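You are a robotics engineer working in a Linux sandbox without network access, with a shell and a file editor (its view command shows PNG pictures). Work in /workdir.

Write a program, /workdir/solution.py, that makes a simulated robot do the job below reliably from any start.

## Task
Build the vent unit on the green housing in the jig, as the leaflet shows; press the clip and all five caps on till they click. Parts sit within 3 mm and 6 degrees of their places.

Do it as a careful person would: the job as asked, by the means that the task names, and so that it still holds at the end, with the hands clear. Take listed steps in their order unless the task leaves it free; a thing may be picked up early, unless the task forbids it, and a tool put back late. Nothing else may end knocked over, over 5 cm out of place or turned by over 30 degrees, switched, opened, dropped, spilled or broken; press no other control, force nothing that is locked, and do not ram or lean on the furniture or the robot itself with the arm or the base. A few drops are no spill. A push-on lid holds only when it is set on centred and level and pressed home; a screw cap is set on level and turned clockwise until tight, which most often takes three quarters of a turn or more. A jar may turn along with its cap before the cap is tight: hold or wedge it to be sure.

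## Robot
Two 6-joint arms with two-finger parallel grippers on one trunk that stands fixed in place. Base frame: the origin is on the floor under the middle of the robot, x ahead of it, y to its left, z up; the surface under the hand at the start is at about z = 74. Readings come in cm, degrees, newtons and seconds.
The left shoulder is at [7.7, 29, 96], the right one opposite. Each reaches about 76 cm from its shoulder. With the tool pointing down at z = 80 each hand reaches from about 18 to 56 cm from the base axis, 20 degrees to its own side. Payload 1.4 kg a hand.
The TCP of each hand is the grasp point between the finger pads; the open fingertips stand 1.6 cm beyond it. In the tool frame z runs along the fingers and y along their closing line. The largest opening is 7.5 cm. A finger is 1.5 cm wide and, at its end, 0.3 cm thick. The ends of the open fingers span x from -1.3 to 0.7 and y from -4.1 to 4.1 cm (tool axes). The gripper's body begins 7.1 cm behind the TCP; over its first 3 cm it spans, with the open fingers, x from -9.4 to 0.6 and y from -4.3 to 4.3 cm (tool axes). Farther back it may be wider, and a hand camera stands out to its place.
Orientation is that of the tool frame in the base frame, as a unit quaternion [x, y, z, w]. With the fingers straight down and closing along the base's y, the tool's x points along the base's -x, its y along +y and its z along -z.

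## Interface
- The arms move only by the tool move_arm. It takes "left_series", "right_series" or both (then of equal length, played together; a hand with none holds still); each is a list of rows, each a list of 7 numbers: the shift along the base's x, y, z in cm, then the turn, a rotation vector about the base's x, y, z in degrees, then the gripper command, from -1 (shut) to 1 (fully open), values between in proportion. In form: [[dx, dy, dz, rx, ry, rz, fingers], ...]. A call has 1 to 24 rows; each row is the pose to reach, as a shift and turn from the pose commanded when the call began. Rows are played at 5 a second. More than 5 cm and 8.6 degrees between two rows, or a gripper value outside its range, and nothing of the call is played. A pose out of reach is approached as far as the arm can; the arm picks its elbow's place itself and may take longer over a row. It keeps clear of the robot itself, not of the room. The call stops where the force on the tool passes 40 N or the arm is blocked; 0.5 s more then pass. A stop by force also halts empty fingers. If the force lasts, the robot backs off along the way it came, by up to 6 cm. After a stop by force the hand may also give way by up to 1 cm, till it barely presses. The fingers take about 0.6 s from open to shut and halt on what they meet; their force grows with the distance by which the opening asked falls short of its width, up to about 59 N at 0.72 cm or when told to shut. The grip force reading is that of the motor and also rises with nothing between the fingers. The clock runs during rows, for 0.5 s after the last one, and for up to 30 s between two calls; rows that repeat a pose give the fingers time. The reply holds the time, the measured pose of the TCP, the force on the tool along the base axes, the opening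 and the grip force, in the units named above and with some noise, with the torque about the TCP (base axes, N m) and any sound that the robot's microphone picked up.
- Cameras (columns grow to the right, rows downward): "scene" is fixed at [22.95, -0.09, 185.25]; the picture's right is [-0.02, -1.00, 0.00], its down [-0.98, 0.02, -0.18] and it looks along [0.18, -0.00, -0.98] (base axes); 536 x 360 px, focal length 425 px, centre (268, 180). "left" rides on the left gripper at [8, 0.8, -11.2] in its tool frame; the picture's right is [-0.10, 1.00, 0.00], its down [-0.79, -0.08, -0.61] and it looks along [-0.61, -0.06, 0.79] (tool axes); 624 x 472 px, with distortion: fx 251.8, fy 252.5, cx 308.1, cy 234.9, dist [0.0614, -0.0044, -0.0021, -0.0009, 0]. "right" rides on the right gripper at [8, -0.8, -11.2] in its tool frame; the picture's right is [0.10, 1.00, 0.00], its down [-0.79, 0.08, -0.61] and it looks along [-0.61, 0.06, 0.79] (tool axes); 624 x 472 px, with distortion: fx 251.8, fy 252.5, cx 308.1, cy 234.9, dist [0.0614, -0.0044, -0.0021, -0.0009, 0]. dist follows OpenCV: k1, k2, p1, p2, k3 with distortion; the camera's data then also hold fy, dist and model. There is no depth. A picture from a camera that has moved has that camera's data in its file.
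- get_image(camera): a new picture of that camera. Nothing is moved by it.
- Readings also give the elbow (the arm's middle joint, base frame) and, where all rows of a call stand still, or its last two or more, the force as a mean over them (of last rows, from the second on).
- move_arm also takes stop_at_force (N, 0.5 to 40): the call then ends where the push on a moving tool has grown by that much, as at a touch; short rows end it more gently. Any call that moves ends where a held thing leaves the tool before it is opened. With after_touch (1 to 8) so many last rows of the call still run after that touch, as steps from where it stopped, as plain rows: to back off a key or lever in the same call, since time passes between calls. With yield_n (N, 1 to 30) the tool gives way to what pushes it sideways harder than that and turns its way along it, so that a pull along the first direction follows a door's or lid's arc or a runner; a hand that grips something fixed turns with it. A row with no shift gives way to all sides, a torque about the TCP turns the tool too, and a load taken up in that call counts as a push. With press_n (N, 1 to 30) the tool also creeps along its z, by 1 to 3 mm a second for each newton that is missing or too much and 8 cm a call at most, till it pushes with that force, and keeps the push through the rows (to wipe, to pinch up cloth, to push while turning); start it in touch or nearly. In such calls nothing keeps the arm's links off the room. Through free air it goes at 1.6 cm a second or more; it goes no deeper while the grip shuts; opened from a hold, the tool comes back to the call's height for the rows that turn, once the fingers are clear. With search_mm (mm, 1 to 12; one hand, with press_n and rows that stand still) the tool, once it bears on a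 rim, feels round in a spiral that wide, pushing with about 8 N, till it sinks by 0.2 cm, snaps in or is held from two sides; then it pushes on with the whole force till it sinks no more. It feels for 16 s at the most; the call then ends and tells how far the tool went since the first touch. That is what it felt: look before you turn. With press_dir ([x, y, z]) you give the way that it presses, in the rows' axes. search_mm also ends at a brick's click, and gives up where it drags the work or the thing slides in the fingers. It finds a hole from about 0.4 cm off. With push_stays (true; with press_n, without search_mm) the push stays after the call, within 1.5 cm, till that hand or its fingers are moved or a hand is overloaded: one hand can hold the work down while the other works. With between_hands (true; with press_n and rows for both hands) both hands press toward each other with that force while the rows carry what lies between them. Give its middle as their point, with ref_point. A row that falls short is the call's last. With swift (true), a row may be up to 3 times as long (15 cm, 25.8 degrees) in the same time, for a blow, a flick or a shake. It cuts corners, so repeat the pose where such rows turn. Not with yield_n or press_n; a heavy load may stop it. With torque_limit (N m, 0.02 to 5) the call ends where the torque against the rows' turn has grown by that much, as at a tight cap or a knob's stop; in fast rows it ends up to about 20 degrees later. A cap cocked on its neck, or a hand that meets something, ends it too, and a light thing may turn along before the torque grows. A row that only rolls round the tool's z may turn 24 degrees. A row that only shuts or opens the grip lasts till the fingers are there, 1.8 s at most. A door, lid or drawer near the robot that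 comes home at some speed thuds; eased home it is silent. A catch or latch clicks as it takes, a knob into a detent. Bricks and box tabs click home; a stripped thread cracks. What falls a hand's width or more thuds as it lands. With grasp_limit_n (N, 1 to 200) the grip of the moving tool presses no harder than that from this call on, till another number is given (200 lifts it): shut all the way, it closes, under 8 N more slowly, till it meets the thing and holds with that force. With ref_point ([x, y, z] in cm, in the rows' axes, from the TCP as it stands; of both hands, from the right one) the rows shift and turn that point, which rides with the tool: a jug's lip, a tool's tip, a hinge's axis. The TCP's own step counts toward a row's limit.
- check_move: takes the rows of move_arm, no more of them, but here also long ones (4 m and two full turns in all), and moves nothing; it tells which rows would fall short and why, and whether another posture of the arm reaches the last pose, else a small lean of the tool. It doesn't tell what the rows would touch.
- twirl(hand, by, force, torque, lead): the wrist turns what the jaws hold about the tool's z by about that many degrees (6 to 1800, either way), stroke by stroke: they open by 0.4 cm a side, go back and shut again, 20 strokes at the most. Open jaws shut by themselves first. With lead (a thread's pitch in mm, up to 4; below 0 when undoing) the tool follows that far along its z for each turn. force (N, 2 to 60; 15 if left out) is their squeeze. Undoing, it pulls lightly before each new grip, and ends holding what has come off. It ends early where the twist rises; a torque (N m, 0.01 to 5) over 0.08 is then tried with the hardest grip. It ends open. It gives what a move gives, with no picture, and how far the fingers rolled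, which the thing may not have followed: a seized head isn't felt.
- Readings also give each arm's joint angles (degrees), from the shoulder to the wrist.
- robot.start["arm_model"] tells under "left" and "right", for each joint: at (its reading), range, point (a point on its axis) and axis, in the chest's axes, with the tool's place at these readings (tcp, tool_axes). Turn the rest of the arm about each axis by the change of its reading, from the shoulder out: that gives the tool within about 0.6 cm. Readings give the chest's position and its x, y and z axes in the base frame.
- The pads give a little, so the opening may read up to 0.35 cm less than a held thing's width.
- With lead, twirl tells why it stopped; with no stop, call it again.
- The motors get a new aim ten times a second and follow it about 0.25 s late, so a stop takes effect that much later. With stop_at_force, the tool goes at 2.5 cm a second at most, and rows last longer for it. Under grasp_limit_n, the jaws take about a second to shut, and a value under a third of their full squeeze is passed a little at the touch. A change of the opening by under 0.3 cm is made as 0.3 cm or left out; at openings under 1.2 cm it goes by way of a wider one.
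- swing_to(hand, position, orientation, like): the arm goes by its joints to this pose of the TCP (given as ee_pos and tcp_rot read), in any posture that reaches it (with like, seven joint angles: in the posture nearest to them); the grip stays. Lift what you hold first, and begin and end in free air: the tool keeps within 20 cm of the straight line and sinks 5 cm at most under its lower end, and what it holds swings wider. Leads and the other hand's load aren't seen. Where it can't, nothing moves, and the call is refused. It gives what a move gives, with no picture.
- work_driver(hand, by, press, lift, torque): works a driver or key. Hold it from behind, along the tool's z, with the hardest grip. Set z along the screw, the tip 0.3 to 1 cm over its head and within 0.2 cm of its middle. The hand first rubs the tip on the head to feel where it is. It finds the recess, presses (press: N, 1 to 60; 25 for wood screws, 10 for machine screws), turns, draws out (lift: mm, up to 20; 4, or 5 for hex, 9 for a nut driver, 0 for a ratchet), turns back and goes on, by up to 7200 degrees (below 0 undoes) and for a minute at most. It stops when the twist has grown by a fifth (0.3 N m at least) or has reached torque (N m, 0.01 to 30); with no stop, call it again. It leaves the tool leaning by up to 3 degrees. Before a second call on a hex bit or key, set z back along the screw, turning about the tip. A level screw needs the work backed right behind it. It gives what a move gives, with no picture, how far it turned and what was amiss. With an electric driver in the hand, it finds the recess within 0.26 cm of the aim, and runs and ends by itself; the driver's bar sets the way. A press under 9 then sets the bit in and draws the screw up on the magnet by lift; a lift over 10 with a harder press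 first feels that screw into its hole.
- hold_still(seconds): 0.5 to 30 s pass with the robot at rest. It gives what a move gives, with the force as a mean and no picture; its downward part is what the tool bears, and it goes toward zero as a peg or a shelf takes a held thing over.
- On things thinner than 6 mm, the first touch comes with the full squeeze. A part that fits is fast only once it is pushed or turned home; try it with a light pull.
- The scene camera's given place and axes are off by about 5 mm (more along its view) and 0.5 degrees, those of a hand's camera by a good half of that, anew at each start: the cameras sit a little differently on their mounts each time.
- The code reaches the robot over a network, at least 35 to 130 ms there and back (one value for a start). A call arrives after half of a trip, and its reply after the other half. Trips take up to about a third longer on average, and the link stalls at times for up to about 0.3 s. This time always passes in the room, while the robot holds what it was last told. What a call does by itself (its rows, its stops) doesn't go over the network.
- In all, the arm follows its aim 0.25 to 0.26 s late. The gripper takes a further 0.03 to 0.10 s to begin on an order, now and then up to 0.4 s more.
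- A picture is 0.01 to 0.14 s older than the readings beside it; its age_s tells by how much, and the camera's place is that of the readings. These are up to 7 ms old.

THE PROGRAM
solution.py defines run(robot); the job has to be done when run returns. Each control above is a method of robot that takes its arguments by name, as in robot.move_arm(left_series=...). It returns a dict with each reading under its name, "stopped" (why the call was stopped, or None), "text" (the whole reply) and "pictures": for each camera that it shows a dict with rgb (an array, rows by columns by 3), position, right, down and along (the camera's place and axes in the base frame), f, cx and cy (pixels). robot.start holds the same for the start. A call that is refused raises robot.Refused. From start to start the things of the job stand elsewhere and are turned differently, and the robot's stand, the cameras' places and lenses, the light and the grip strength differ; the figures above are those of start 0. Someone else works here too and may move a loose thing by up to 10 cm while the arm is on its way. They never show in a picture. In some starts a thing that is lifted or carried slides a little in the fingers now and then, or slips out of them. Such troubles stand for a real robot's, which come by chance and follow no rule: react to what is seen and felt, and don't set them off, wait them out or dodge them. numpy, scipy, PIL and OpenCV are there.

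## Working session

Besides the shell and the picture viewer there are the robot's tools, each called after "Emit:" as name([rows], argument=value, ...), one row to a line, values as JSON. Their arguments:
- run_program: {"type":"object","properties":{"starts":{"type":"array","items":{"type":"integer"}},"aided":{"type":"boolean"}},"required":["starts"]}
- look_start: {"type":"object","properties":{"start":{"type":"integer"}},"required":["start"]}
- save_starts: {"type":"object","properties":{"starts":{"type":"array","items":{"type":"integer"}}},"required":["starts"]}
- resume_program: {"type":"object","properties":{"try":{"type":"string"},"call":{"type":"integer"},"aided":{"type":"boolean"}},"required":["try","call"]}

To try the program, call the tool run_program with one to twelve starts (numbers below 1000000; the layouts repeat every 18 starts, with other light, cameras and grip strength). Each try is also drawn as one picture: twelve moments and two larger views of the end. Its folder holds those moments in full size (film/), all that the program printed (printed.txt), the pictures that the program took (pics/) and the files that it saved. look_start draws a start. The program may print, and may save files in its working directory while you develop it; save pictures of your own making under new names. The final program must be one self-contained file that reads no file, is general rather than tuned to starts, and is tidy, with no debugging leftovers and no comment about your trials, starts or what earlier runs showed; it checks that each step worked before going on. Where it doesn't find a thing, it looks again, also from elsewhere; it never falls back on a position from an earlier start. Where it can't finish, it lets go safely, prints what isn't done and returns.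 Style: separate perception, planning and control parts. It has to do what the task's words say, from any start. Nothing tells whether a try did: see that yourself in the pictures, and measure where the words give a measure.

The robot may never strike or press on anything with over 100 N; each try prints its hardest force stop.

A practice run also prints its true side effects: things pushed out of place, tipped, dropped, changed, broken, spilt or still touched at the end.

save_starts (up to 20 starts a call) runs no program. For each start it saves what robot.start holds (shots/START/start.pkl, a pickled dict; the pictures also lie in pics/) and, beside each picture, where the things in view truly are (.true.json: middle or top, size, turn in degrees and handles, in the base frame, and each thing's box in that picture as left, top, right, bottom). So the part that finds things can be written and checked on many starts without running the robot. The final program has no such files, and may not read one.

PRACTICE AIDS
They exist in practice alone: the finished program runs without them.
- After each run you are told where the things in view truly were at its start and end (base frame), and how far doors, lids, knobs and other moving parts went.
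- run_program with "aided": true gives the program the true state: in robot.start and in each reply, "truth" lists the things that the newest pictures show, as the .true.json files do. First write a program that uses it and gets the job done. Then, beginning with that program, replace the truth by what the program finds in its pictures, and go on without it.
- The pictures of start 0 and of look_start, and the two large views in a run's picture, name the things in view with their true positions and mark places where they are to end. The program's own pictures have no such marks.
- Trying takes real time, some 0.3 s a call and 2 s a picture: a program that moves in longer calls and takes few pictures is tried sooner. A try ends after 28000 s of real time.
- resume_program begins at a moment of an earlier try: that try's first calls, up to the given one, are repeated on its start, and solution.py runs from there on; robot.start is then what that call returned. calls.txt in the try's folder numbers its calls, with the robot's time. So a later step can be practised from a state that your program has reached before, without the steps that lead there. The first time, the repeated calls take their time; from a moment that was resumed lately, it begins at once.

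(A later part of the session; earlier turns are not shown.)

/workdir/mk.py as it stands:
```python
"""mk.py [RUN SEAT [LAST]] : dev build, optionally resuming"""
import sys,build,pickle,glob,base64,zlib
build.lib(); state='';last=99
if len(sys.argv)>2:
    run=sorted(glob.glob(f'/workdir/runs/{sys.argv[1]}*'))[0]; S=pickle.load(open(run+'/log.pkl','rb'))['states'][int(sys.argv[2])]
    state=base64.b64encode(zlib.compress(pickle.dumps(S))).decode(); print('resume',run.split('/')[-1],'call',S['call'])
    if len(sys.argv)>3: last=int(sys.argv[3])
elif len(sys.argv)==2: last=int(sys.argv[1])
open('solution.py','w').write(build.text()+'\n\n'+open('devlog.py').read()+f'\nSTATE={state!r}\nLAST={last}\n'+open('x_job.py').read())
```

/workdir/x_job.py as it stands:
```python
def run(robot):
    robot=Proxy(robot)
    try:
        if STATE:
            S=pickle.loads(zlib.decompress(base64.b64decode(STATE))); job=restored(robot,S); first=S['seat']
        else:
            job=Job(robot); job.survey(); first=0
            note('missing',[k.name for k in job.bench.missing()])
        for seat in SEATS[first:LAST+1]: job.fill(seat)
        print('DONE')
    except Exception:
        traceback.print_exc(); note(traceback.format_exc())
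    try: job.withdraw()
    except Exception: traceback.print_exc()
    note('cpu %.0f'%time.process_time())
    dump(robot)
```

Emit:
run_program(starts=[36,37,40,43,48,53], aided=true)

```text
start 36: the program ran to its end; ended at 2 s after 2 calls; force stops 0; side effects: none; picture: runs/039_start36/film.png
truly, at the start (base frame, cm): brass bush middle [35.5, 9.0, 75.2], turned 87.0 degrees; fan wheel middle [65.0, -15.2, 75.1], turned 89.0 degrees; pleated filter middle [60.8, 38.0, 76.9], turned 0.0 degrees; rubber damper middle [52.8, -20.4, 74.6], turned -59.0 degrees; pleated filter middle [60.8, 33.5, 76.9], turned 0.0 degrees; rubber damper middle [43.9, -9.7, 74.6], turned -68.0 degrees; pleated filter middle [60.8, 29.0, 76.9], turned 0.0 degrees; rubber damper middle [38.4, -28.3, 74.6], turned -94.0 degrees; pleated filter middle [60.8, 24.5, 76.9], turned 0.0 degrees; rubber damper middle [33.5, -29.6, 74.6], turned 98.0 degrees; slotted vent cover middle [42.5, 35.9, 75.0], turned -126.0 degrees; spindle clip middle [65.6, 4.6, 74.5], turned 120.0 degrees; corner cap middle [36.4, 3.7, 74.7], turned 148.0 degrees; corner cap middle [48.3, -46.4, 74.7], turned 6.0 degrees; corner cap middle [47.6, -21.4, 74.7], turned -20.0 degrees; corner cap middle [48.6, -12.1, 74.7], turned 91.0 degrees
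truly, at the end (base frame, cm): brass bush middle [35.5, 9.0, 75.2], turned 87.0 degrees; fan wheel middle [65.0, -15.2, 75.1], turned 89.0 degrees; pleated filter middle [60.8, 38.0, 76.9], turned 0.0 degrees; rubber damper middle [52.8, -20.4, 74.6], turned -59.0 degrees; pleated filter middle [60.8, 33.5, 76.9], turned 0.0 degrees; rubber damper middle [43.9, -9.7, 74.6], turned -68.0 degrees; pleated filter middle [60.8, 29.0, 76.9], turned 0.0 degrees; rubber damper middle [38.4, -28.3, 74.6], turned -94.0 degrees; pleated filter middle [60.8, 24.5, 76.9], turned 0.0 degrees; rubber damper middle [33.5, -29.6, 74.6], turned 98.0 degrees; slotted vent cover middle [42.5, 35.9, 75.0], turned -126.0 degrees; spindle clip middle [65.6, 4.6, 74.5], turned 120.0 degrees; corner cap middle [36.4, 3.7, 74.7], turned 148.0 degrees; corner cap middle [48.3, -46.4, 74.7], turned 6.0 degrees; corner cap middle [47.6, -21.4, 74.7], turned -20.0 degrees; corner cap middle [48.6, -12.1, 74.7], turned 91.0 degrees
Traceback (most recent call last):
  File "solution.py", line 2402, in run
    job=Job(robot); job.survey(); first=0
                    ~~~~~~~~~~^^
  File "solution.py", line 1964, in survey
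    views += self.calibrate(arm)
             ~~~~~~~~~~~~~~^^^^^
  File "solution.py", line 1935, in calibrate
    view = self.view_of(arm, 2 * UP, distance, lean, twist)
  File "solution.py", line 1918, in view_of
    self.send(arm, joints)
    ~~~~~~~~~^^^^^^^^^^^^^
  File "solution.py", line 1910, in send
    self.park(other)
    ~~~~~~~~~^^^^^^^
  File "solution.py", line 1904, in park
    arm.travel(Obstacles(self.bench), arm.solve(tool, margin=MARGIN)[0])
    ~~~~~~~~~~^^^^^^^^^^^^^^^^^^^^^^^^^^^^^^^^^^^^^^^^^^^^^^^^^^^^^^^^^^
  File "solution.py", line 2417, in travel
    k=max(DEV['states'])
ValueError: max() iterable argument is empty

start 37: the program ran to its end; ended at 2 s after 2 calls; force stops 0; side effects: none; picture: runs/039_start37/film.png
truly, at the start (base frame, cm): brass bush middle [27.5, 21.2, 75.2], turned -34.0 degrees; fan wheel middle [60.4, -13.2, 75.1], turned 136.0 degrees; pleated filter middle [50.8, 48.0, 76.9], turned 0.0 degrees; rubber damper middle [43.4, -23.0, 74.6], turned -8.0 degrees; pleated filter middle [50.8, 43.5, 76.9], turned 0.0 degrees; rubber damper middle [37.6, -23.1, 74.6], turned 10.0 degrees; pleated filter middle [50.8, 39.0, 76.9], turned 0.0 degrees; rubber damper middle [32.4, -35.2, 74.6], turned 124.0 degrees; pleated filter middle [50.8, 34.5, 76.9], turned 0.0 degrees; rubber damper middle [25.8, 12.5, 74.6], turned -39.0 degrees; slotted vent cover middle [33.9, 45.2, 75.0], turned 98.0 degrees; spindle clip middle [22.3, 26.1, 74.5], turned 116.0 degrees; corner cap middle [31.4, -13.7, 74.7], turned -36.0 degrees; corner cap middle [31.2, 13.8, 74.7], turned 152.0 degrees; corner cap middle [47.7, -1.5, 74.7], turned 132.0 degrees; corner cap middle [31.7, -1.8, 74.7], turned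 115.0 degrees
truly, at the end (base frame, cm): brass bush middle [27.5, 21.2, 75.2], turned -34.0 degrees; fan wheel middle [60.4, -13.2, 75.1], turned 136.0 degrees; pleated filter middle [50.8, 48.0, 76.9], turned 0.0 degrees; rubber damper middle [43.4, -23.0, 74.6], turned -8.0 degrees; pleated filter middle [50.8, 43.5, 76.9], turned 0.0 degrees; rubber damper middle [37.6, -23.1, 74.6], turned 10.0 degrees; pleated filter middle [50.8, 39.0, 76.9], turned 0.0 degrees; rubber damper middle [32.4, -35.2, 74.6], turned 124.0 degrees; pleated filter middle [50.8, 34.5, 76.9], turned 0.0 degrees; rubber damper middle [25.8, 12.5, 74.6], turned -39.0 degrees; slotted vent cover middle [33.9, 45.2, 75.0], turned 98.0 degrees; spindle clip middle [22.3, 26.1, 74.5], turned 116.0 degrees; corner cap middle [31.4, -13.7, 74.7], turned -36.0 degrees; corner cap middle [31.2, 13.8, 74.7], turned 152.0 degrees; corner cap middle [47.7, -1.5, 74.7], turned 132.0 degrees; corner cap middle [31.7, -1.8, 74.7], turned 115.0 degrees
Traceback (most recent call last):
  File "solution.py", line 2402, in run
    job=Job(robot); job.survey(); first=0
                    ~~~~~~~~~~^^
  File "solution.py", line 1964, in survey
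    views += self.calibrate(arm)
             ~~~~~~~~~~~~~~^^^^^
  File "solution.py", line 1935, in calibrate
    view = self.view_of(arm, 2 * UP, distance, lean, twist)
  File "solution.py", line 1918, in view_of
    self.send(arm, joints)
    ~~~~~~~~~^^^^^^^^^^^^^
  File "solution.py", line 1910, in send
    self.park(other)
    ~~~~~~~~~^^^^^^^
  File "solution.py", line 1904, in park
    arm.travel(Obstacles(self.bench), arm.solve(tool, margin=MARGIN)[0])
    ~~~~~~~~~~^^^^^^^^^^^^^^^^^^^^^^^^^^^^^^^^^^^^^^^^^^^^^^^^^^^^^^^^^^
  File "solution.py", line 2417, in travel
    k=max(DEV['states'])
ValueError: max() iterable argument is empty

start 40: the program ran to its end; ended at 2 s after 2 calls; force stops 0; side effects: none; picture: runs/039_start40/film.png
truly, at the start (base frame, cm): brass bush middle [36.7, -10.5, 75.2], turned 8.0 degrees; fan wheel middle [63.3, -25.2, 75.1], turned -90.0 degrees; pleated filter middle [65.8, 33.0, 76.9], turned 0.0 degrees; rubber damper middle [52.3, -17.7, 74.6], turned 7.0 degrees; pleated filter middle [65.8, 28.5, 76.9], turned 0.0 degrees; rubber damper middle [54.9, -13.1, 74.6], turned -23.0 degrees; pleated filter middle [65.8, 24.0, 76.9], turned 0.0 degrees; rubber damper middle [48.6, -29.4, 74.6], turned 166.0 degrees; pleated filter middle [65.8, 19.5, 76.9], turned 0.0 degrees; rubber damper middle [40.6, -17.0, 74.6], turned 62.0 degrees; slotted vent cover middle [47.5, 38.2, 75.0], turned 94.0 degrees; spindle clip middle [41.9, -4.0, 74.5], turned 26.0 degrees; corner cap middle [42.0, -29.4, 74.7], turned 80.0 degrees; corner cap middle [73.0, -19.6, 74.7], turned 175.0 degrees; corner cap middle [50.9, -13.8, 74.7], turned 81.0 degrees; corner cap middle [51.6, -36.7, 74.7], turned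 122.0 degrees
truly, at the end (base frame, cm): brass bush middle [36.7, -10.5, 75.2], turned 8.0 degrees; fan wheel middle [63.3, -25.2, 75.1], turned -90.0 degrees; pleated filter middle [65.8, 33.0, 76.9], turned 0.0 degrees; rubber damper middle [52.3, -17.7, 74.6], turned 7.0 degrees; pleated filter middle [65.8, 28.5, 76.9], turned 0.0 degrees; rubber damper middle [54.9, -13.1, 74.6], turned -23.0 degrees; pleated filter middle [65.8, 24.0, 76.9], turned 0.0 degrees; rubber damper middle [48.6, -29.4, 74.6], turned 166.0 degrees; pleated filter middle [65.8, 19.5, 76.9], turned 0.0 degrees; rubber damper middle [40.6, -17.0, 74.6], turned 62.0 degrees; slotted vent cover middle [47.5, 38.2, 75.0], turned 94.0 degrees; spindle clip middle [41.9, -4.0, 74.5], turned 26.0 degrees; corner cap middle [42.0, -29.4, 74.7], turned 80.0 degrees; corner cap middle [73.0, -19.6, 74.7], turned 175.0 degrees; corner cap middle [50.9, -13.8, 74.7], turned 81.0 degrees; corner cap middle [51.6, -36.7, 74.7], turned 122.0 degrees
Traceback (most recent call last):
  File "solution.py", line 2402, in run
    job=Job(robot); job.survey(); first=0
                    ~~~~~~~~~~^^
  File "solution.py", line 1964, in survey
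    views += self.calibrate(arm)
             ~~~~~~~~~~~~~~^^^^^
  File "solution.py", line 1935, in calibrate
    view = self.view_of(arm, 2 * UP, distance, lean, twist)
  File "solution.py", line 1918, in view_of
    self.send(arm, joints)
    ~~~~~~~~~^^^^^^^^^^^^^
  File "solution.py", line 1910, in send
    self.park(other)
    ~~~~~~~~~^^^^^^^
  File "solution.py", line 1904, in park
    arm.travel(Obstacles(self.bench), arm.solve(tool, margin=MARGIN)[0])
    ~~~~~~~~~~^^^^^^^^^^^^^^^^^^^^^^^^^^^^^^^^^^^^^^^^^^^^^^^^^^^^^^^^^^
  File "solution.py", line 2417, in travel
    k=max(DEV['states'])
ValueError: max() iterable argument is empty

start 43: the program ran to its end; ended at 2 s after 2 calls; force stops 0; side effects: none; picture: runs/039_start43/film.png
truly, at the start (base frame, cm): brass bush middle [43.0, -4.4, 75.2], turned -35.0 degrees; fan wheel middle [55.1, -11.0, 75.1], turned 16.0 degrees; pleated filter middle [60.8, 43.0, 76.9], turned 0.0 degrees; rubber damper middle [35.1, 21.5, 74.6], turned 162.0 degrees; pleated filter middle [60.8, 38.5, 76.9], turned 0.0 degrees; rubber damper middle [49.9, -24.5, 74.6], turned 58.0 degrees; pleated filter middle [60.8, 34.0, 76.9], turned 0.0 degrees; rubber damper middle [65.8, -26.6, 74.6], turned 153.0 degrees; pleated filter middle [60.8, 29.5, 76.9], turned 0.0 degrees; rubber damper middle [38.3, 4.5, 74.6], turned 137.0 degrees; slotted vent cover middle [44.8, 41.7, 75.0], turned 129.0 degrees; spindle clip middle [54.1, -37.3, 74.5], turned -74.0 degrees; corner cap middle [43.8, -12.1, 74.7], turned 130.0 degrees; corner cap middle [46.2, -16.3, 74.7], turned 28.0 degrees; corner cap middle [41.6, -20.4, 74.7], turned -162.0 degrees; corner cap middle [35.5, -1.8, 74.7], turned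 -29.0 degrees
truly, at the end (base frame, cm): brass bush middle [43.0, -4.4, 75.2], turned -35.0 degrees; fan wheel middle [55.1, -11.0, 75.1], turned 16.0 degrees; pleated filter middle [60.8, 43.0, 76.9], turned 0.0 degrees; rubber damper middle [35.1, 21.5, 74.6], turned 162.0 degrees; pleated filter middle [60.8, 38.5, 76.9], turned 0.0 degrees; rubber damper middle [49.9, -24.5, 74.6], turned 58.0 degrees; pleated filter middle [60.8, 34.0, 76.9], turned 0.0 degrees; rubber damper middle [65.8, -26.6, 74.6], turned 153.0 degrees; pleated filter middle [60.8, 29.5, 76.9], turned 0.0 degrees; rubber damper middle [38.3, 4.5, 74.6], turned 137.0 degrees; slotted vent cover middle [44.8, 41.7, 75.0], turned 129.0 degrees; spindle clip middle [54.1, -37.3, 74.5], turned -74.0 degrees; corner cap middle [43.8, -12.1, 74.7], turned 130.0 degrees; corner cap middle [46.2, -16.3, 74.7], turned 28.0 degrees; corner cap middle [41.6, -20.4, 74.7], turned -162.0 degrees; corner cap middle [35.5, -1.8, 74.7], turned -29.0 degrees
Traceback (most recent call last):
  File "solution.py", line 2402, in run
    job=Job(robot); job.survey(); first=0
                    ~~~~~~~~~~^^
  File "solution.py", line 1964, in survey
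    views += self.calibrate(arm)
             ~~~~~~~~~~~~~~^^^^^
  File "solution.py", line 1935, in calibrate
    view = self.view_of(arm, 2 * UP, distance, lean, twist)
  File "solution.py", line 1918, in view_of
    self.send(arm, joints)
    ~~~~~~~~~^^^^^^^^^^^^^
  File "solution.py", line 1910, in send
    self.park(other)
    ~~~~~~~~~^^^^^^^
  File "solution.py", line 1904, in park
    arm.travel(Obstacles(self.bench), arm.solve(tool, margin=MARGIN)[0])
    ~~~~~~~~~~^^^^^^^^^^^^^^^^^^^^^^^^^^^^^^^^^^^^^^^^^^^^^^^^^^^^^^^^^^
  File "solution.py", line 2417, in travel
    k=max(DEV['states'])
ValueError: max() iterable argument is empty

start 48: the program ran to its end; ended at 2 s after 2 calls; force stops 0; side effects: none; picture: runs/039_start48/film.png
truly, at the start (base frame, cm): brass bush middle [36.6, -11.9, 75.2], turned 109.0 degrees; fan wheel middle [57.6, -21.4, 75.1], turned 63.0 degrees; pleated filter middle [60.8, 33.0, 76.9], turned 0.0 degrees; rubber damper middle [35.6, -3.3, 74.6], turned 33.0 degrees; pleated filter middle [60.8, 28.5, 76.9], turned 0.0 degrees; rubber damper middle [47.4, -17.2, 74.6], turned 106.0 degrees; pleated filter middle [60.8, 24.0, 76.9], turned 0.0 degrees; rubber damper middle [48.2, -48.3, 74.6], turned 57.0 degrees; pleated filter middle [60.8, 19.5, 76.9], turned 0.0 degrees; rubber damper middle [47.6, -29.8, 74.6], turned 100.0 degrees; slotted vent cover middle [44.5, 21.0, 75.0], turned -154.0 degrees; spindle clip middle [65.1, 11.4, 74.5], turned 82.0 degrees; corner cap middle [34.3, -29.3, 74.7], turned -145.0 degrees; corner cap middle [40.0, 3.3, 74.7], turned -74.0 degrees; corner cap middle [41.5, -22.8, 74.7], turned -97.0 degrees; dust cap middle [36.9, -38.7, 74.7], turned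 -118.0 degrees
truly, at the end (base frame, cm): brass bush middle [36.6, -11.9, 75.2], turned 109.0 degrees; fan wheel middle [57.6, -21.4, 75.1], turned 63.0 degrees; pleated filter middle [60.8, 33.0, 76.9], turned 0.0 degrees; rubber damper middle [35.6, -3.3, 74.6], turned 33.0 degrees; pleated filter middle [60.8, 28.5, 76.9], turned 0.0 degrees; rubber damper middle [47.4, -17.2, 74.6], turned 106.0 degrees; pleated filter middle [60.8, 24.0, 76.9], turned 0.0 degrees; rubber damper middle [48.2, -48.3, 74.6], turned 57.0 degrees; pleated filter middle [60.8, 19.5, 76.9], turned 0.0 degrees; rubber damper middle [47.6, -29.8, 74.6], turned 100.0 degrees; slotted vent cover middle [44.5, 21.0, 75.0], turned -154.0 degrees; spindle clip middle [65.1, 11.4, 74.5], turned 82.0 degrees; corner cap middle [34.3, -29.3, 74.7], turned -145.0 degrees; corner cap middle [40.0, 3.3, 74.7], turned -74.0 degrees; corner cap middle [41.5, -22.8, 74.7], turned -97.0 degrees; dust cap middle [36.9, -38.7, 74.7], turned -118.0 degrees
Traceback (most recent call last):
  File "solution.py", line 2402, in run
    job=Job(robot); job.survey(); first=0
                    ~~~~~~~~~~^^
  File "solution.py", line 1964, in survey
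    views += self.calibrate(arm)
             ~~~~~~~~~~~~~~^^^^^
  File "solution.py", line 1935, in calibrate
    view = self.view_of(arm, 2 * UP, distance, lean, twist)
  File "solution.py", line 1918, in view_of
    self.send(arm, joints)
    ~~~~~~~~~^^^^^^^^^^^^^
  File "solution.py", line 1910, in send
    self.park(other)
    ~~~~~~~~~^^^^^^^
  File "solution.py", line 1904, in park
    arm.travel(Obstacles(self.bench), arm.solve(tool, margin=MARGIN)[0])
    ~~~~~~~~~~^^^^^^^^^^^^^^^^^^^^^^^^^^^^^^^^^^^^^^^^^^^^^^^^^^^^^^^^^^
  File "solution.py", line 2417, in travel
    k=max(DEV['states'])
ValueError: max() iterable argument is empty

start 53: the program ran to its end; ended at 2 s after 2 calls; force stops 0; side effects: none; picture: runs/039_start53/film.png
truly, at the start (base frame, cm): brass bush middle [55.9, -18.6, 75.2], turned -113.0 degrees; fan wheel middle [47.5, -19.0, 75.1], turned 176.0 degrees; pleated filter middle [60.8, 48.0, 76.9], turned 0.0 degrees; rubber damper middle [38.4, -6.7, 74.6], turned -77.0 degrees; pleated filter middle [60.8, 43.5, 76.9], turned 0.0 degrees; rubber damper middle [36.3, 7.4, 74.6], turned -143.0 degrees; pleated filter middle [60.8, 39.0, 76.9], turned 0.0 degrees; rubber damper middle [39.6, -21.7, 74.6], turned 146.0 degrees; pleated filter middle [60.8, 34.5, 76.9], turned 0.0 degrees; rubber damper middle [58.8, -11.2, 74.6], turned 157.0 degrees; slotted vent cover middle [44.0, 38.5, 75.0], turned 137.0 degrees; spindle clip middle [35.6, -33.9, 74.5], turned 166.0 degrees; corner cap middle [66.7, -5.5, 74.7], turned -131.0 degrees; corner cap middle [35.8, 3.5, 74.7], turned 26.0 degrees; corner cap middle [40.4, -31.2, 74.7], turned -4.0 degrees; corner cap middle [45.9, -30.3, 74.7],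 turned -43.0 degrees
truly, at the end (base frame, cm): brass bush middle [55.9, -18.6, 75.2], turned -113.0 degrees; fan wheel middle [47.5, -19.0, 75.1], turned 176.0 degrees; pleated filter middle [60.8, 48.0, 76.9], turned 0.0 degrees; rubber damper middle [38.4, -6.7, 74.6], turned -77.0 degrees; pleated filter middle [60.8, 43.5, 76.9], turned 0.0 degrees; rubber damper middle [36.3, 7.4, 74.6], turned -143.0 degrees; pleated filter middle [60.8, 39.0, 76.9], turned 0.0 degrees; rubber damper middle [39.6, -21.7, 74.6], turned 146.0 degrees; pleated filter middle [60.8, 34.5, 76.9], turned 0.0 degrees; rubber damper middle [58.8, -11.2, 74.6], turned 157.0 degrees; slotted vent cover middle [44.0, 38.5, 75.0], turned 137.0 degrees; spindle clip middle [35.6, -33.9, 74.5], turned 166.0 degrees; corner cap middle [66.7, -5.5, 74.7], turned -131.0 degrees; corner cap middle [35.8, 3.5, 74.7], turned 26.0 degrees; corner cap middle [40.4, -31.2, 74.7], turned -4.0 degrees; corner cap middle [45.9, -30.3, 74.7], turned -43.0 degrees
Traceback (most recent call last):
  File "solution.py", line 2402, in run
    job=Job(robot); job.survey(); first=0
                    ~~~~~~~~~~^^
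  File "solution.py", line 1964, in survey
    views += self.calibrate(arm)
             ~~~~~~~~~~~~~~^^^^^
  File "solution.py", line 1935, in calibrate
    view = self.view_of(arm, 2 * UP, distance, lean, twist)
  File "solution.py", line 1918, in view_of
    self.send(arm, joints)
    ~~~~~~~~~^^^^^^^^^^^^^
  File "solution.py", line 1910, in send
    self.park(other)
    ~~~~~~~~~^^^^^^^
  File "solution.py", line 1904, in park
    arm.travel(Obstacles(self.bench), arm.solve(tool, margin=MARGIN)[0])
    ~~~~~~~~~~^^^^^^^^^^^^^^^^^^^^^^^^^^^^^^^^^^^^^^^^^^^^^^^^^^^^^^^^^^
  File "solution.py", line 2417, in travel
    k=max(DEV['states'])
ValueError: max() iterable argument is empty
```

```bash
cd /workdir && sed -i "s/k=max(DEV\['states'\])/k=max(DEV['states'],default=-1)/" x_slip.py && python3 mk.py 99 && (echo "SEED=1;WHICH=range(17);CHANCE=0.5"; cat x_slip.py) >> solution.py; python3 -c "import solution"
```

```text
(no output)
```

Emit:
run_program(starts=[36,37,40,43,48,53], aided=true)

```text
start 36: the program ran to its end; ended at 1912 s after 1291 calls; force stops 0; side effects: none; picture: runs/040_start36/film.png
truly, at the start (base frame, cm): brass bush middle [35.5, 9.0, 75.2], turned 87.0 degrees; fan wheel middle [65.0, -15.2, 75.1], turned 89.0 degrees; pleated filter middle [60.8, 38.0, 76.9], turned 0.0 degrees; rubber damper middle [52.8, -20.4, 74.6], turned -59.0 degrees; pleated filter middle [60.8, 33.5, 76.9], turned 0.0 degrees; rubber damper middle [43.9, -9.7, 74.6], turned -68.0 degrees; pleated filter middle [60.8, 29.0, 76.9], turned 0.0 degrees; rubber damper middle [38.4, -28.3, 74.6], turned -94.0 degrees; pleated filter middle [60.8, 24.5, 76.9], turned 0.0 degrees; rubber damper middle [33.5, -29.6, 74.6],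 turned 98.0 degrees; slotted vent cover middle [42.5, 35.9, 75.0], turned -126.0 degrees; spindle clip middle [65.6, 4.6, 74.5], turned 120.0 degrees; corner cap middle [36.4, 3.7, 74.7], turned 148.0 degrees; corner cap middle [48.3, -46.4, 74.7], turned 6.0 degrees; corner cap middle [47.6, -21.4, 74.7], turned -20.0 degrees; corner cap middle [48.6, -12.1, 74.7], turned 91.0 degrees
truly, at the end (base frame, cm): fan wheel middle [51.9, 5.3, 76.6], turned 37.0 degrees; pleated filter middle [45.5, 5.2, 76.9], turned -90.0 degrees; rubber damper middle [57.4, -0.3, 78.2], turned -65.0 degrees; pleated filter middle [58.2, 5.3, 76.9], turned -90.0 degrees; rubber damper middle [46.2, -0.3, 78.2], turned -125.0 degrees; pleated filter middle [51.8, -1.1, 76.9], turned 180.0 degrees; slotted vent cover middle [51.9, 5.2, 79.8], turned 180.0 degrees; corner cap middle [57.5, 10.8, 79.8], turned 178.0 degrees; corner cap middle [57.4, -0.4, 79.8], turned 56.0 degrees; corner cap middle [46.2, -0.3, 79.8], turned 64.0 degrees; dust cap middle [51.9, 5.2, 80.6], turned -95.0 degrees; vent housing middle [51.8, 5.3, 77.4], turned -90.0 degrees
Beginning this step anew: the brass bush was dropped for practice
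Beginning this step anew: the fan wheel was dropped for practice
Beginning this step anew: the spindle clip was dropped for practice
Beginning this step anew: the fingers have missed the spindle clip
Beginning this step anew: the filter was dropped for practice
Beginning this step anew: the rubber damper was dropped for practice
Beginning this step anew: the rubber damper was dropped for practice
Beginning this step anew: the corner cap was dropped for practice
Beginning this step anew: the corner cap was dropped for practice
Beginning this step anew: the corner cap was dropped for practice
STUCK no corner cap is to be found
Beginning this step anew: the dust cap was dropped for practice
DONE

start 37: the program ran to its end; ended at 713 s after 493 calls; force stops 0; side effects: none; picture: runs/040_start37/film.png
truly, at the start (base frame, cm): brass bush middle [27.5, 21.2, 75.2], turned -34.0 degrees; fan wheel middle [60.4, -13.2, 75.1], turned 136.0 degrees; pleated filter middle [50.8, 48.0, 76.9], turned 0.0 degrees; rubber damper middle [43.4, -23.0, 74.6], turned -8.0 degrees; pleated filter middle [50.8, 43.5, 76.9], turned 0.0 degrees; rubber damper middle [37.6, -23.1, 74.6], turned 10.0 degrees; pleated filter middle [50.8, 39.0, 76.9], turned 0.0 degrees; rubber damper middle [32.4, -35.2, 74.6], turned 124.0 degrees; pleated filter middle [50.8, 34.5, 76.9], turned 0.0 degrees; rubber damper middle [25.8, 12.5, 74.6], turned -39.0 degrees; slotted vent cover middle [33.9, 45.2, 75.0], turned 98.0 degrees; spindle clip middle [22.3, 26.1, 74.5], turned 116.0 degrees; corner cap middle [31.4, -13.7, 74.7], turned -36.0 degrees; corner cap middle [31.2, 13.8, 74.7], turned 152.0 degrees; corner cap middle [47.7, -1.5, 74.7], turned 132.0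 degrees; corner cap middle [31.7, -1.8, 74.7], turned 115.0 degrees
truly, at the end (base frame, cm): fan wheel middle [41.7, 15.4, 76.6], turned 164.0 degrees; pleated filter middle [35.4, 15.3, 76.9], turned -90.0 degrees; rubber damper middle [43.4, -23.0, 74.6], turned -8.0 degrees; pleated filter middle [41.7, 21.6, 76.9], turned 0.0 degrees; rubber damper middle [37.6, -23.1, 74.6], turned 10.0 degrees; pleated filter middle [41.8, 8.9, 76.9], turned 0.0 degrees; rubber damper middle [32.4, -35.2, 74.6], turned 124.0 degrees; pleated filter middle [48.1, 15.3, 76.9], turned -90.0 degrees; rubber damper middle [44.1, 10.2, 76.1], turned 44.0 degrees; slotted vent cover middle [33.9, 45.2, 75.0], turned 98.0 degrees; spindle clip middle [41.8, 15.3, 78.2], turned 78.0 degrees; corner cap middle [31.4, -13.7, 74.7], turned -36.0 degrees; corner cap middle [31.2, 13.8, 74.7], turned 152.0 degrees; corner cap middle [47.7, -1.5, 74.7], turned 132.0 degrees; corner cap middle [31.7, -1.8, 74.7], turned 115.0 degrees; dust cap middle [56.7, 12.9, 74.7], turned 32.0 degrees
Beginning this step anew: the spindle clip was dropped for practice
Beginning this step anew: the filter was dropped for practice
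Beginning this step anew: the rubber damper isn't where it was
Beginning this step anew: the rubber damper was dropped for practice
STUCK no arm can take the rubber damper to its place
Traceback (most recent call last):
  File "solution.py", line 2404, in run
    for seat in SEATS[first:LAST+1]: job.fill(seat)
                                     ~~~~~~~~^^^^^^
  File "solution.py", line 2436, in fill2
    try: _fill2(self,seat)
         ~~~~~~^^^^^^^^^^^
  File "solution.py", line 2376, in fill
    note('=== seat', k); return _fill(self, seat)
                                ~~~~~^^^^^^^^^^^^
  File "solution.py", line 2286, in fill
    if self.advance(seat):
       ~~~~~~~~~~~~^^^^^^
  File "solution.py", line 2252, in advance
    move = self.next_move(seat)
  File "solution.py", line 2247, in next_move
    raise Stuck("no arm can take the %s to its place" % kind.name)
<run_path>.Stuck: no arm can take the rubber damper to its place

start 40: the program ran to its end; ended at 2167 s after 1551 calls; force stops 0; side effects: none; picture: runs/040_start40/film.png
truly, at the start (base frame, cm): brass bush middle [36.7, -10.5, 75.2], turned 8.0 degrees; fan wheel middle [63.3, -25.2, 75.1], turned -90.0 degrees; pleated filter middle [65.8, 33.0, 76.9], turned 0.0 degrees; rubber damper middle [52.3, -17.7, 74.6], turned 7.0 degrees; pleated filter middle [65.8, 28.5, 76.9], turned 0.0 degrees; rubber damper middle [54.9, -13.1, 74.6], turned -23.0 degrees; pleated filter middle [65.8, 24.0, 76.9], turned 0.0 degrees; rubber damper middle [48.6, -29.4, 74.6], turned 166.0 degrees; pleated filter middle [65.8, 19.5, 76.9], turned 0.0 degrees; rubber damper middle [40.6, -17.0, 74.6], turned 62.0 degrees; slotted vent cover middle [47.5, 38.2, 75.0], turned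 94.0 degrees; spindle clip middle [41.9, -4.0, 74.5], turned 26.0 degrees; corner cap middle [42.0, -29.4, 74.7], turned 80.0 degrees; corner cap middle [73.0, -19.6, 74.7], turned 175.0 degrees; corner cap middle [50.9, -13.8, 74.7], turned 81.0 degrees; corner cap middle [51.6, -36.7, 74.7], turned 122.0 degrees
truly, at the end (base frame, cm): fan wheel middle [56.8, 0.3, 76.6], turned -64.0 degrees; pleated filter middle [65.9, 21.6, 76.1], turned 0.0 degrees; rubber damper middle [51.2, -5.3, 78.2], turned 20.0 degrees; pleated filter middle [68.2, 5.6, 74.7], turned -106.0 degrees; rubber damper middle [51.2, 5.9, 78.2], turned 6.0 degrees; pleated filter middle [56.8, 6.6, 76.9], turned 180.0 degrees; pleated filter middle [60.3, 13.0, 75.7], turned -32.0 degrees; rubber damper middle [62.4, 5.9, 78.2], turned 147.0 degrees; slotted vent cover middle [56.7, 0.2, 79.8], turned 90.0 degrees; spindle clip middle [56.8, 0.3, 78.2], turned 57.0 degrees; corner cap middle [51.2, -5.3, 79.8], turned 138.0 degrees; corner cap middle [59.1, -0.3, 79.9], turned -105.0 degrees; corner cap middle [62.4, -5.3, 79.8], turned 90.0 degrees; corner cap middle [62.4, 5.9, 79.8], turned -14.0 degrees; dust cap middle [56.7, 0.2, 80.6], turned 46.0 degrees
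Beginning this step anew: the brass bush was dropped for practice
Beginning this step anew: the fan wheel was dropped for practice
Beginning this step anew: the spindle clip was dropped for practice
Beginning this step anew: the filter was dropped for practice
STUCK no arm can take the filter to its place
Beginning this step anew: the filter was dropped for practice
STUCK no arm can take the filter to its place
Beginning this step anew: the filter was dropped for practice
Beginning this step anew: the filter won't go on
Beginning this step anew: the filter isn't where it was
Beginning this step anew: the filter was dropped for practice
STUCK no arm can take the filter to its place
Beginning this step anew: the rubber damper has slipped out of the fingers
Beginning this step anew: the rubber damper isn't where it was
Beginning this step anew: the rubber damper was dropped for practice
Beginning this step anew: the rubber damper was dropped for practice
Beginning this step anew: the rubber damper was dropped for practice
Beginning this step anew: the corner cap was dropped for practice
Beginning this step anew: the corner cap was dropped for practice
Beginning this step anew: the corner cap was dropped for practice
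STUCK no arm can take the corner cap to its place
Beginning this step anew: the dust cap was dropped for practice
DONE

start 43: the program ran to its end; ended at 2254 s after 1672 calls; force stops 0; side effects: none; picture: runs/040_start43/film.png
truly, at the start (base frame, cm): brass bush middle [43.0, -4.4, 75.2], turned -35.0 degrees; fan wheel middle [55.1, -11.0, 75.1], turned 16.0 degrees; pleated filter middle [60.8, 43.0, 76.9], turned 0.0 degrees; rubber damper middle [35.1, 21.5, 74.6], turned 162.0 degrees; pleated filter middle [60.8, 38.5, 76.9], turned 0.0 degrees; rubber damper middle [49.9, -24.5, 74.6], turned 58.0 degrees; pleated filter middle [60.8, 34.0, 76.9], turned 0.0 degrees; rubber damper middle [65.8, -26.6, 74.6], turned 153.0 degrees; pleated filter middle [60.8, 29.5, 76.9], turned 0.0 degrees; rubber damper middle [38.3, 4.5, 74.6], turned 137.0 degrees; slotted vent cover middle [44.8, 41.7, 75.0], turned 129.0 degrees; spindle clip middle [54.1, -37.3, 74.5], turned -74.0 degrees; corner cap middle [43.8, -12.1, 74.7], turned 130.0 degrees; corner cap middle [46.2, -16.3, 74.7], turned 28.0 degrees; corner cap middle [41.6, -20.4, 74.7], turned -162.0 degrees; corner cap middle [35.5, -1.8, 74.7], turned -29.0 degrees
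truly, at the end (base frame, cm): fan wheel middle [51.8, 10.3, 76.6], turned 16.0 degrees; pleated filter middle [45.5, 10.3, 76.9], turned -90.0 degrees; rubber damper middle [46.2, 4.7, 78.2], turned 105.0 degrees; pleated filter middle [51.9, 4.0, 76.9], turned -180.0 degrees; rubber damper middle [57.4, 4.7, 78.2], turned 71.0 degrees; slotted vent cover middle [51.9, 10.3, 79.8], turned 90.0 degrees; corner cap middle [57.4, 15.9, 79.8], turned 152.0 degrees; corner cap middle [46.2, 15.9, 79.8], turned 95.0 degrees; corner cap middle [46.2, 4.7, 79.8], turned -143.0 degrees; corner cap middle [57.4, 4.7, 79.8], turned 27.0 degrees; dust cap middle [51.9, 10.3, 80.6], turned 156.0 degrees; vent housing middle [51.8, 10.3, 77.4], turned -90.0 degrees
Beginning this step anew: the fan wheel was dropped for practice
Beginning this step anew: the spindle clip was dropped for practice
Beginning this step anew: the spindle clip won't go on
Beginning this step anew: the filter was dropped for practice
Beginning this step anew: the filter was dropped for practice
Beginning this step anew: the filter was dropped for practice
Beginning this step anew: the rubber damper was dropped for practice
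Beginning this step anew: the rubber damper was dropped for practice
Beginning this step anew: the rubber damper was dropped for practice
Beginning this step anew: the corner cap was dropped for practice
Beginning this step anew: the corner cap was dropped for practice
Beginning this step anew: the corner cap isn't where it was
Beginning this step anew: the dust cap was dropped for practice
DONE

start 48: the program ran to its end; ended at 521 s after 323 calls; force stops 0; side effects: none; picture: runs/040_start48/film.png
truly, at the start (base frame, cm): brass bush middle [36.6, -11.9, 75.2], turned 109.0 degrees; fan wheel middle [57.6, -21.4, 75.1], turned 63.0 degrees; pleated filter middle [60.8, 33.0, 76.9], turned 0.0 degrees; rubber damper middle [35.6, -3.3, 74.6], turned 33.0 degrees; pleated filter middle [60.8, 28.5, 76.9], turned 0.0 degrees; rubber damper middle [47.4, -17.2, 74.6], turned 106.0 degrees; pleated filter middle [60.8, 24.0, 76.9], turned 0.0 degrees; rubber damper middle [48.2, -48.3, 74.6], turned 57.0 degrees; pleated filter middle [60.8, 19.5, 76.9], turned 0.0 degrees; rubber damper middle [47.6, -29.8, 74.6], turned 100.0 degrees; slotted vent cover middle [44.5, 21.0, 75.0], turned -154.0 degrees; spindle clip middle [65.1, 11.4, 74.5], turned 82.0 degrees; corner cap middle [34.3, -29.3, 74.7], turned -145.0 degrees; corner cap middle [40.0, 3.3, 74.7], turned -74.0 degrees; corner cap middle [41.5, -22.8, 74.7], turned -97.0 degrees; dust cap middle [36.9, -38.7, 74.7], turned -118.0 degrees
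truly, at the end (base frame, cm): brass bush middle [32.1, -6.7, 74.8], turned 82.0 degrees; fan wheel middle [57.6, -21.4, 75.1], turned 63.0 degrees; pleated filter middle [60.8, 33.0, 76.9], turned 0.0 degrees; rubber damper middle [35.6, -3.3, 74.6], turned 33.0 degrees; pleated filter middle [60.8, 28.5, 76.9], turned 0.0 degrees; rubber damper middle [47.4, -17.2, 74.6], turned 106.0 degrees; pleated filter middle [60.8, 24.0, 76.9], turned 0.0 degrees; rubber damper middle [48.2, -48.3, 74.6], turned 57.0 degrees; pleated filter middle [60.8, 19.5, 76.9], turned 0.0 degrees; rubber damper middle [47.6, -29.8, 74.6], turned 100.0 degrees; slotted vent cover middle [44.5, 21.0, 75.0], turned -154.0 degrees; spindle clip middle [65.1, 11.4, 74.5], turned 82.0 degrees; corner cap middle [34.3, -29.3, 74.7], turned -145.0 degrees; corner cap middle [40.0, 3.3, 74.7], turned -74.0 degrees; corner cap middle [58.6, -33.6, 74.7], turned -48.0 degrees; corner cap middle [41.5, -22.8, 74.7], turned -97.0 degrees
Beginning this step anew: the brass bush was dropped for practice
Beginning this step anew: the fingers have missed the brass bush
Beginning this step anew: the fingers have missed the brass bush
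Beginning this step anew: the fingers have missed the brass bush
Beginning this step anew: the fingers have missed the brass bush
Beginning this step anew: the fingers have missed the brass bush
Beginning this step anew: the fingers have missed the brass bush
Beginning this step anew: the fingers have missed the brass bush
Beginning this step anew: the fingers have missed the brass bush
Beginning this step anew: the fingers have missed the brass bush
Beginning this step anew: the fingers have missed the brass bush
Beginning this step anew: the fingers have missed the brass bush
STUCK the brass bush can't be fitted
Traceback (most recent call last):
  File "solution.py", line 2404, in run
    for seat in SEATS[first:LAST+1]: job.fill(seat)
                                     ~~~~~~~~^^^^^^
  File "solution.py", line 2436, in fill2
    try: _fill2(self,seat)
         ~~~~~~^^^^^^^^^^^
  File "solution.py", line 2376, in fill
    note('=== seat', k); return _fill(self, seat)
                                ~~~~~^^^^^^^^^^^^
  File "solution.py", line 2294, in fill
    raise Stuck("the %s can't be fitted" % seat.kind.name)
<run_path>.Stuck: the brass bush can't be fitted

start 53: the program ran to its end; ended at 1392 s after 978 calls; force stops 0; side effects: none; picture: runs/040_start53/film.png
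truly, at the start (base frame, cm): brass bush middle [55.9, -18.6, 75.2], turned -113.0 degrees; fan wheel middle [47.5, -19.0, 75.1], turned 176.0 degrees; pleated filter middle [60.8, 48.0, 76.9], turned 0.0 degrees; rubber damper middle [38.4, -6.7, 74.6], turned -77.0 degrees; pleated filter middle [60.8, 43.5, 76.9], turned 0.0 degrees; rubber damper middle [36.3, 7.4, 74.6], turned -143.0 degrees; pleated filter middle [60.8, 39.0, 76.9], turned 0.0 degrees; rubber damper middle [39.6, -21.7, 74.6], turned 146.0 degrees; pleated filter middle [60.8, 34.5, 76.9], turned 0.0 degrees; rubber damper middle [58.8, -11.2, 74.6], turned 157.0 degrees; slotted vent cover middle [44.0, 38.5, 75.0], turned 137.0 degrees; spindle clip middle [35.6, -33.9, 74.5], turned 166.0 degrees; corner cap middle [66.7, -5.5, 74.7], turned -131.0 degrees; corner cap middle [35.8, 3.5, 74.7], turned 26.0 degrees; corner cap middle [40.4, -31.2, 74.7], turned -4.0 degrees; corner cap middle [45.9, -30.3, 74.7], turned -43.0 degrees
truly, at the end (base frame, cm): fan wheel middle [51.9, 15.4, 76.6], turned -153.0 degrees; pleated filter middle [45.5, 15.3, 76.9], turned -90.0 degrees; rubber damper middle [57.4, 9.7, 78.2], turned -26.0 degrees; pleated filter middle [51.8, 8.9, 76.9], turned 0.0 degrees; slotted vent cover middle [51.8, 15.3, 79.8], turned 90.0 degrees; corner cap middle [46.2, 20.9, 79.8], turned -71.0 degrees; corner cap middle [57.4, 9.7, 79.8], turned 46.0 degrees; corner cap middle [46.2, 9.7, 79.8], turned 37.0 degrees; corner cap middle [57.4, 20.9, 79.8], turned 57.0 degrees; dust cap middle [51.8, 15.3, 80.6], turned -8.0 degrees; vent housing middle [51.8, 15.3, 77.4], turned -90.0 degrees
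Beginning this step anew: the spindle clip was dropped for practice
Beginning this step anew: the filter was dropped for practice
Beginning this step anew: the filter was dropped for practice
Beginning this step anew: the rubber damper was dropped for practice
Beginning this step anew: the rubber damper isn't where it was
DONE
```

```bash
cd /workdir; for s in 36 37 48; do echo "## $s"; grep -E "DROP|TROUBLE|found|inspect|STUCK|stopped|REFUSED|missed" runs/040_start$s/notes.txt | grep -v "dropped for practice" | cut -c1-150 | head -50; done
```

```text
## 36
[c59 p19 t111] DROP brass bush 0.60 [-5.05  0.08  9.  ]
[c68 p23 t125]   inspect [-8.51  0.63  1.59] 3 ('score 155', array([-8.59,  0.94,  2.14]), array([-0.01,  0.02,  1.  ]))
[c68 p23 t125]   found brass bush True [-8.59  0.94  2.14] tilt 1
[c99 p29 t174]   inspect [-8.26 14.73  1.23] 3 ('score 217', array([-8.19, 14.69,  1.46]), array([0.  , 0.01, 1.  ]))
[c99 p29 t174]   found brass bush False [-8.19 14.69  1.23] tilt 0
[c152 p36 t243] DROP fan wheel 0.76 [-0.07 -0.3   6.46]
[c161 p40 t257]   inspect [  6.08 -11.8    1.42] 3 ('score 292', array([  5.71, -11.8 ,   1.93]), array([ 0.02, -0.27,  0.96]))
[c161 p40 t257]   found fan wheel True [  5.71 -11.8    2.18] tilt 15
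[c193 p46 t304]   inspect [-14.74  15.4    1.09] 3 ('score 504', array([-14.67,  15.21,   1.07]), array([0.  , 0.01, 1.  ]))
[c193 p46 t304]   found fan wheel False [-14.67  15.21   1.09] tilt 0
[c250 p54 t377] DROP spindle clip 0.32 [5.11 5.61 7.82]
[c258 p57 t396]   inspect [8.98 6.3  1.57] 2 None
[c267 p60 t421]   inspect [9.05 6.34 1.38] 2 None
[c273 p63 t435]   inspect [9.03 3.74 1.42] 2 None
[c280 p66 t450]   inspect [9.93 1.75 0.49] 2 None
[c288 p70 t467]   inspect [5.52 5.87 5.41] 3 ('score 68', array([6.56, 5.01, 4.65]), array([0.05, 0.01, 1.  ]))
[c288 p70 t467]   found spindle clip True [6.56 5.01 4.65] tilt 3
[c301 p72 t486]   TROUBLE the fingers have missed the spindle clip
[c310 p76 t500]   inspect [ 7.29 11.29  0.47] 3 ('score 176', array([ 7.25, 11.18,  0.34]), array([ 0.02, -0.05, -1.  ]))
[c310 p76 t500]   found spindle clip True [ 7.25 11.18  0.5 ] tilt 177
[c344 p82 t550]   inspect [-17.9   18.48   0.6 ] 3 ('score 137', array([-17.96,  18.59,   1.24]), array([-0.27,  0.96,  0.02]))
[c344 p82 t550]   found spindle clip True [-17.96  18.59   0.91] tilt 89
[c382 p88 t605]   inspect [-18.22   8.72   0.47] 3 ('score 123', array([-18.2 ,   8.6 ,   0.86]), array([0.02, 0.07, 1.  ]))
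[c382 p88 t605]   found spindle clip False [-18.2    8.6    0.47] tilt 0
[c473 p101 t720] DROP filter 1.08 [ 0.1  -6.6   6.05]
[c482 p105 t740]   inspect [-1.32 -9.8   1.02] 3 ('score 282', array([-1.28, -9.93,  0.81]), array([ 0.63, -0.75, -0.17]))
[c482 p105 t740]   found filter True [-1.28 -9.93  0.82] tilt 11
[c698 p137 t1032] DROP rubber damper 0.90 [-17.84  -9.02   2.84]
[c707 p141 t1046]   inspect [-17.4   -9.37   0.59] 3 ('score 205', array([-17.46,  -9.46,   1.23]), array([-0.  , -0.01, -1.  ]))
[c707 p141 t1046]   found rubber damper False [-17.46  -9.46   0.59] tilt 0
[c810 p154 t1183] DROP rubber damper 0.83 [-17.8   -8.86   3.97]
[c819 p158 t1197]   inspect [-16.26 -13.46   0.59] 3 ('score 185', array([-16.23, -13.53,   1.1 ]), array([-0.05,  0.02,  1.  ]))
[c819 p158 t1197]   found rubber damper False [-16.23 -13.53   0.59] tilt 0
[c908 p171 t1312] DROP corner cap 1.04 [ 5.73 -5.73  8.25]
[c915 p174 t1324]   inspect [ 13.5  -14.12   0.68] 2 ('score 89', array([ 13.59, -14.45,   0.69]), array([0.  , 0.03, 1.  ]))
[c915 p174 t1324]   found corner cap False [ 13.59 -14.45   0.68] tilt 0
[c1021 p185 t1460] DROP corner cap 0.99 [-5.54 -5.76  8.17]
[c1036 p192 t1489]   inspect [-3.47 -9.66  0.51] 3 ('score 118', array([-3.97, -9.42,  1.27]), array([-0.01, -0.02,  1.  ]))
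[c1036 p192 t1489]   found corner cap True [-3.97 -9.42  1.27] tilt 2
[c1067 p198 t1538]   inspect [-11.36 -14.53   0.83] 3 ('score 104', array([-11.32, -14.72,   1.09]), array([0.09, 0.02, 1.  ]))
[c1067 p198 t1538]   found corner cap False [-11.32 -14.72   0.68] tilt 0
[c1126 p204 t1611] DROP corner cap 0.85 [-14.8   -0.22   5.88]
[c1148 p214 t1658]   inspect [ 4.15 23.29  1.55] 3 None
[c1190 p233 t1749]   inspect [ 4.24 23.33  1.51] 3 None
[c1219 p246 t1813] STUCK no corner cap is to be found
[c1239 p248 t1842] DROP dust cap 0.84 [-0.23 -0.05  8.51]
[c1249 p252 t1859]   inspect [ -3.98 -19.69   0.72] 3 ('score 243', array([ -4.16, -19.66,   1.03]), array([0.02, 0.04, 1.  ]))
[c1249 p252 t1859]   found dust cap False [ -4.16 -19.66   0.72] tilt 0
## 37
[c133 p29 t206] DROP spindle clip 0.85 [-0.43  0.51  8.21]
[c142 p33 t222]   inspect [-5.4   1.01  1.47] 3 ('score 150', array([-5.43,  0.98,  1.47]), array([ 0.01, -0.04, -1.  ]))
[c142 p33 t222]   found spindle clip True [-5.43  0.98  1.47] tilt 178
[c175 p39 t272]   inspect [-15.06  -8.88   0.3 ] 3 ('score 118', array([-15.31,  -8.75,   0.96]), array([-0.02,  1.  , -0.01]))
[c175 p39 t272]   found spindle clip True [-15.31  -8.75   0.9 ] tilt 91
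[c211 p45 t328]   inspect [-15.14   8.58   0.43] 3 ('score 105', array([-15.12,   8.54,   0.4 ]), array([0.03, 0.08, 1.  ]))
[c211 p45 t328]   found spindle clip False [-15.12   8.54   0.47] tilt 0
[c262 p51 t389] DROP filter 0.45 [8.32 9.55 7.79]
[c271 p55 t406]   inspect [ 9.33 14.64  1.29] 3 ('score 305', array([ 8.78, 14.04,  1.88]), array([ 0., -0.,  1.]))
[c271 p55 t406]   found filter True [ 8.78 14.04  1.88] tilt 0
[c457 p86 t649]   TROUBLE the rubber damper isn't where it was
[c466 p90 t664]   inspect [-14.62   6.12   0.59] 3 ('score 199', array([-14.57,   6.37,   1.02]), array([-0.01,  0.04,  1.  ]))
[c466 p90 t664]   found rubber damper False [-14.57   6.37   0.59] tilt 0
[c483 p92 t690] DROP rubber damper 0.86 [ 5.12 -5.61  8.32]
[c492 p96 t706]   inspect [ 2.48 -5.17  1.88] 3 ('score 93', array([ 2.37, -5.07,  2.16]), array([-0.7 ,  0.71,  0.01]))
[c492 p96 t706]   found rubber damper True [ 2.37 -5.07  2.16] tilt 90
[c492 p96 t706] STUCK no arm can take the rubber damper to its place
## 48
[c53 p18 t109] DROP brass bush 0.57 [-4.49 -4.01  9.29]
[c64 p23 t128]   inspect [-19.56  -6.51   0.81] 3 ('score 80', array([-19.57,  -6.52,   1.02]), array([-0.98,  0.03, -0.18]))
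[c64 p23 t128]   found brass bush True [-19.57  -6.52   0.8 ] tilt 100
[c78 p25 t148]   TROUBLE the fingers have missed the brass bush
[c87 p29 t164]   inspect [-19.52  -6.41   0.55] 3 ('score 113', array([-19.58,  -6.5 ,   0.91]), array([-0.99,  0.  , -0.15]))
[c87 p29 t164]   found brass bush True [-19.58  -6.5    0.83] tilt 99
[c103 p31 t185]   TROUBLE the fingers have missed the brass bush
[c112 p35 t201]   inspect [-19.54  -6.67   0.8 ] 3 ('score 82', array([-19.66,  -6.51,   0.92]), array([-0.99,  0.02, -0.17]))
[c112 p35 t201]   found brass bush True [-19.66  -6.51   0.81] tilt 100
[c129 p37 t223]   TROUBLE the fingers have missed the brass bush
[c138 p41 t239]   inspect [-19.4   -6.6    0.57] 3 ('score 92', array([-19.62,  -6.55,   0.9 ]), array([-0.99,  0.02, -0.16]))
[c138 p41 t239]   found brass bush True [-19.62  -6.55   0.82] tilt 99
[c152 p43 t258]   TROUBLE the fingers have missed the brass bush
[c161 p47 t274]   inspect [-19.48  -6.54   0.8 ] 3 ('score 87', array([-19.64,  -6.48,   0.84]), array([-0.99,  0.01, -0.16]))
[c161 p47 t274]   found brass bush True [-19.64  -6.48   0.82] tilt 99
[c175 p49 t293]   TROUBLE the fingers have missed the brass bush
[c184 p53 t308]   inspect [-19.62  -6.5    0.45] 3 ('score 93', array([-19.82,  -6.52,   1.01]), array([-0.98, -0.01, -0.19]))
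[c184 p53 t308]   found brass bush True [-19.82  -6.52   0.8 ] tilt 101
[c200 p55 t330]   TROUBLE the fingers have missed the brass bush
[c209 p59 t346]   inspect [-19.63  -6.58   0.77] 3 ('score 81', array([-19.79,  -6.62,   1.05]), array([-0.98,  0.02, -0.19]))
[c209 p59 t346]   found brass bush True [-19.79  -6.62   0.8 ] tilt 101
[c225 p61 t367]   TROUBLE the fingers have missed the brass bush
[c234 p65 t384]   inspect [-19.55  -6.56   0.47] 3 ('score 101', array([-19.83,  -6.59,   1.06]), array([-0.98,  0.03, -0.19]))
[c234 p65 t384]   found brass bush True [-19.83  -6.59   0.8 ] tilt 101
[c253 p67 t408]   TROUBLE the fingers have missed the brass bush
[c262 p71 t424]   inspect [-19.65  -6.66   0.66] 3 ('score 99', array([-19.77,  -6.73,   0.98]), array([-0.99,  0.05, -0.16]))
[c262 p71 t424]   found brass bush True [-19.77  -6.73   0.82] tilt 99
[c276 p73 t445]   TROUBLE the fingers have missed the brass bush
[c285 p77 t461]   inspect [-19.73  -6.75   0.57] 3 ('score 112', array([-19.69,  -6.9 ,   0.85]), array([-0.98,  0.07, -0.17]))
[c285 p77 t461]   found brass bush True [-19.69  -6.9    0.81] tilt 100
[c299 p79 t481]   TROUBLE the fingers have missed the brass bush
[c308 p83 t497]   inspect [-19.84  -6.92   0.62] 3 ('score 100', array([-19.91,  -6.87,   0.94]), array([-0.98,  0.1 , -0.17]))
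[c308 p83 t497]   found brass bush True [-19.91  -6.87   0.81] tilt 100
[c322 p85 t516]   TROUBLE the fingers have missed the brass bush
[c322 p85 t516] STUCK the brass bush can't be fitted
```

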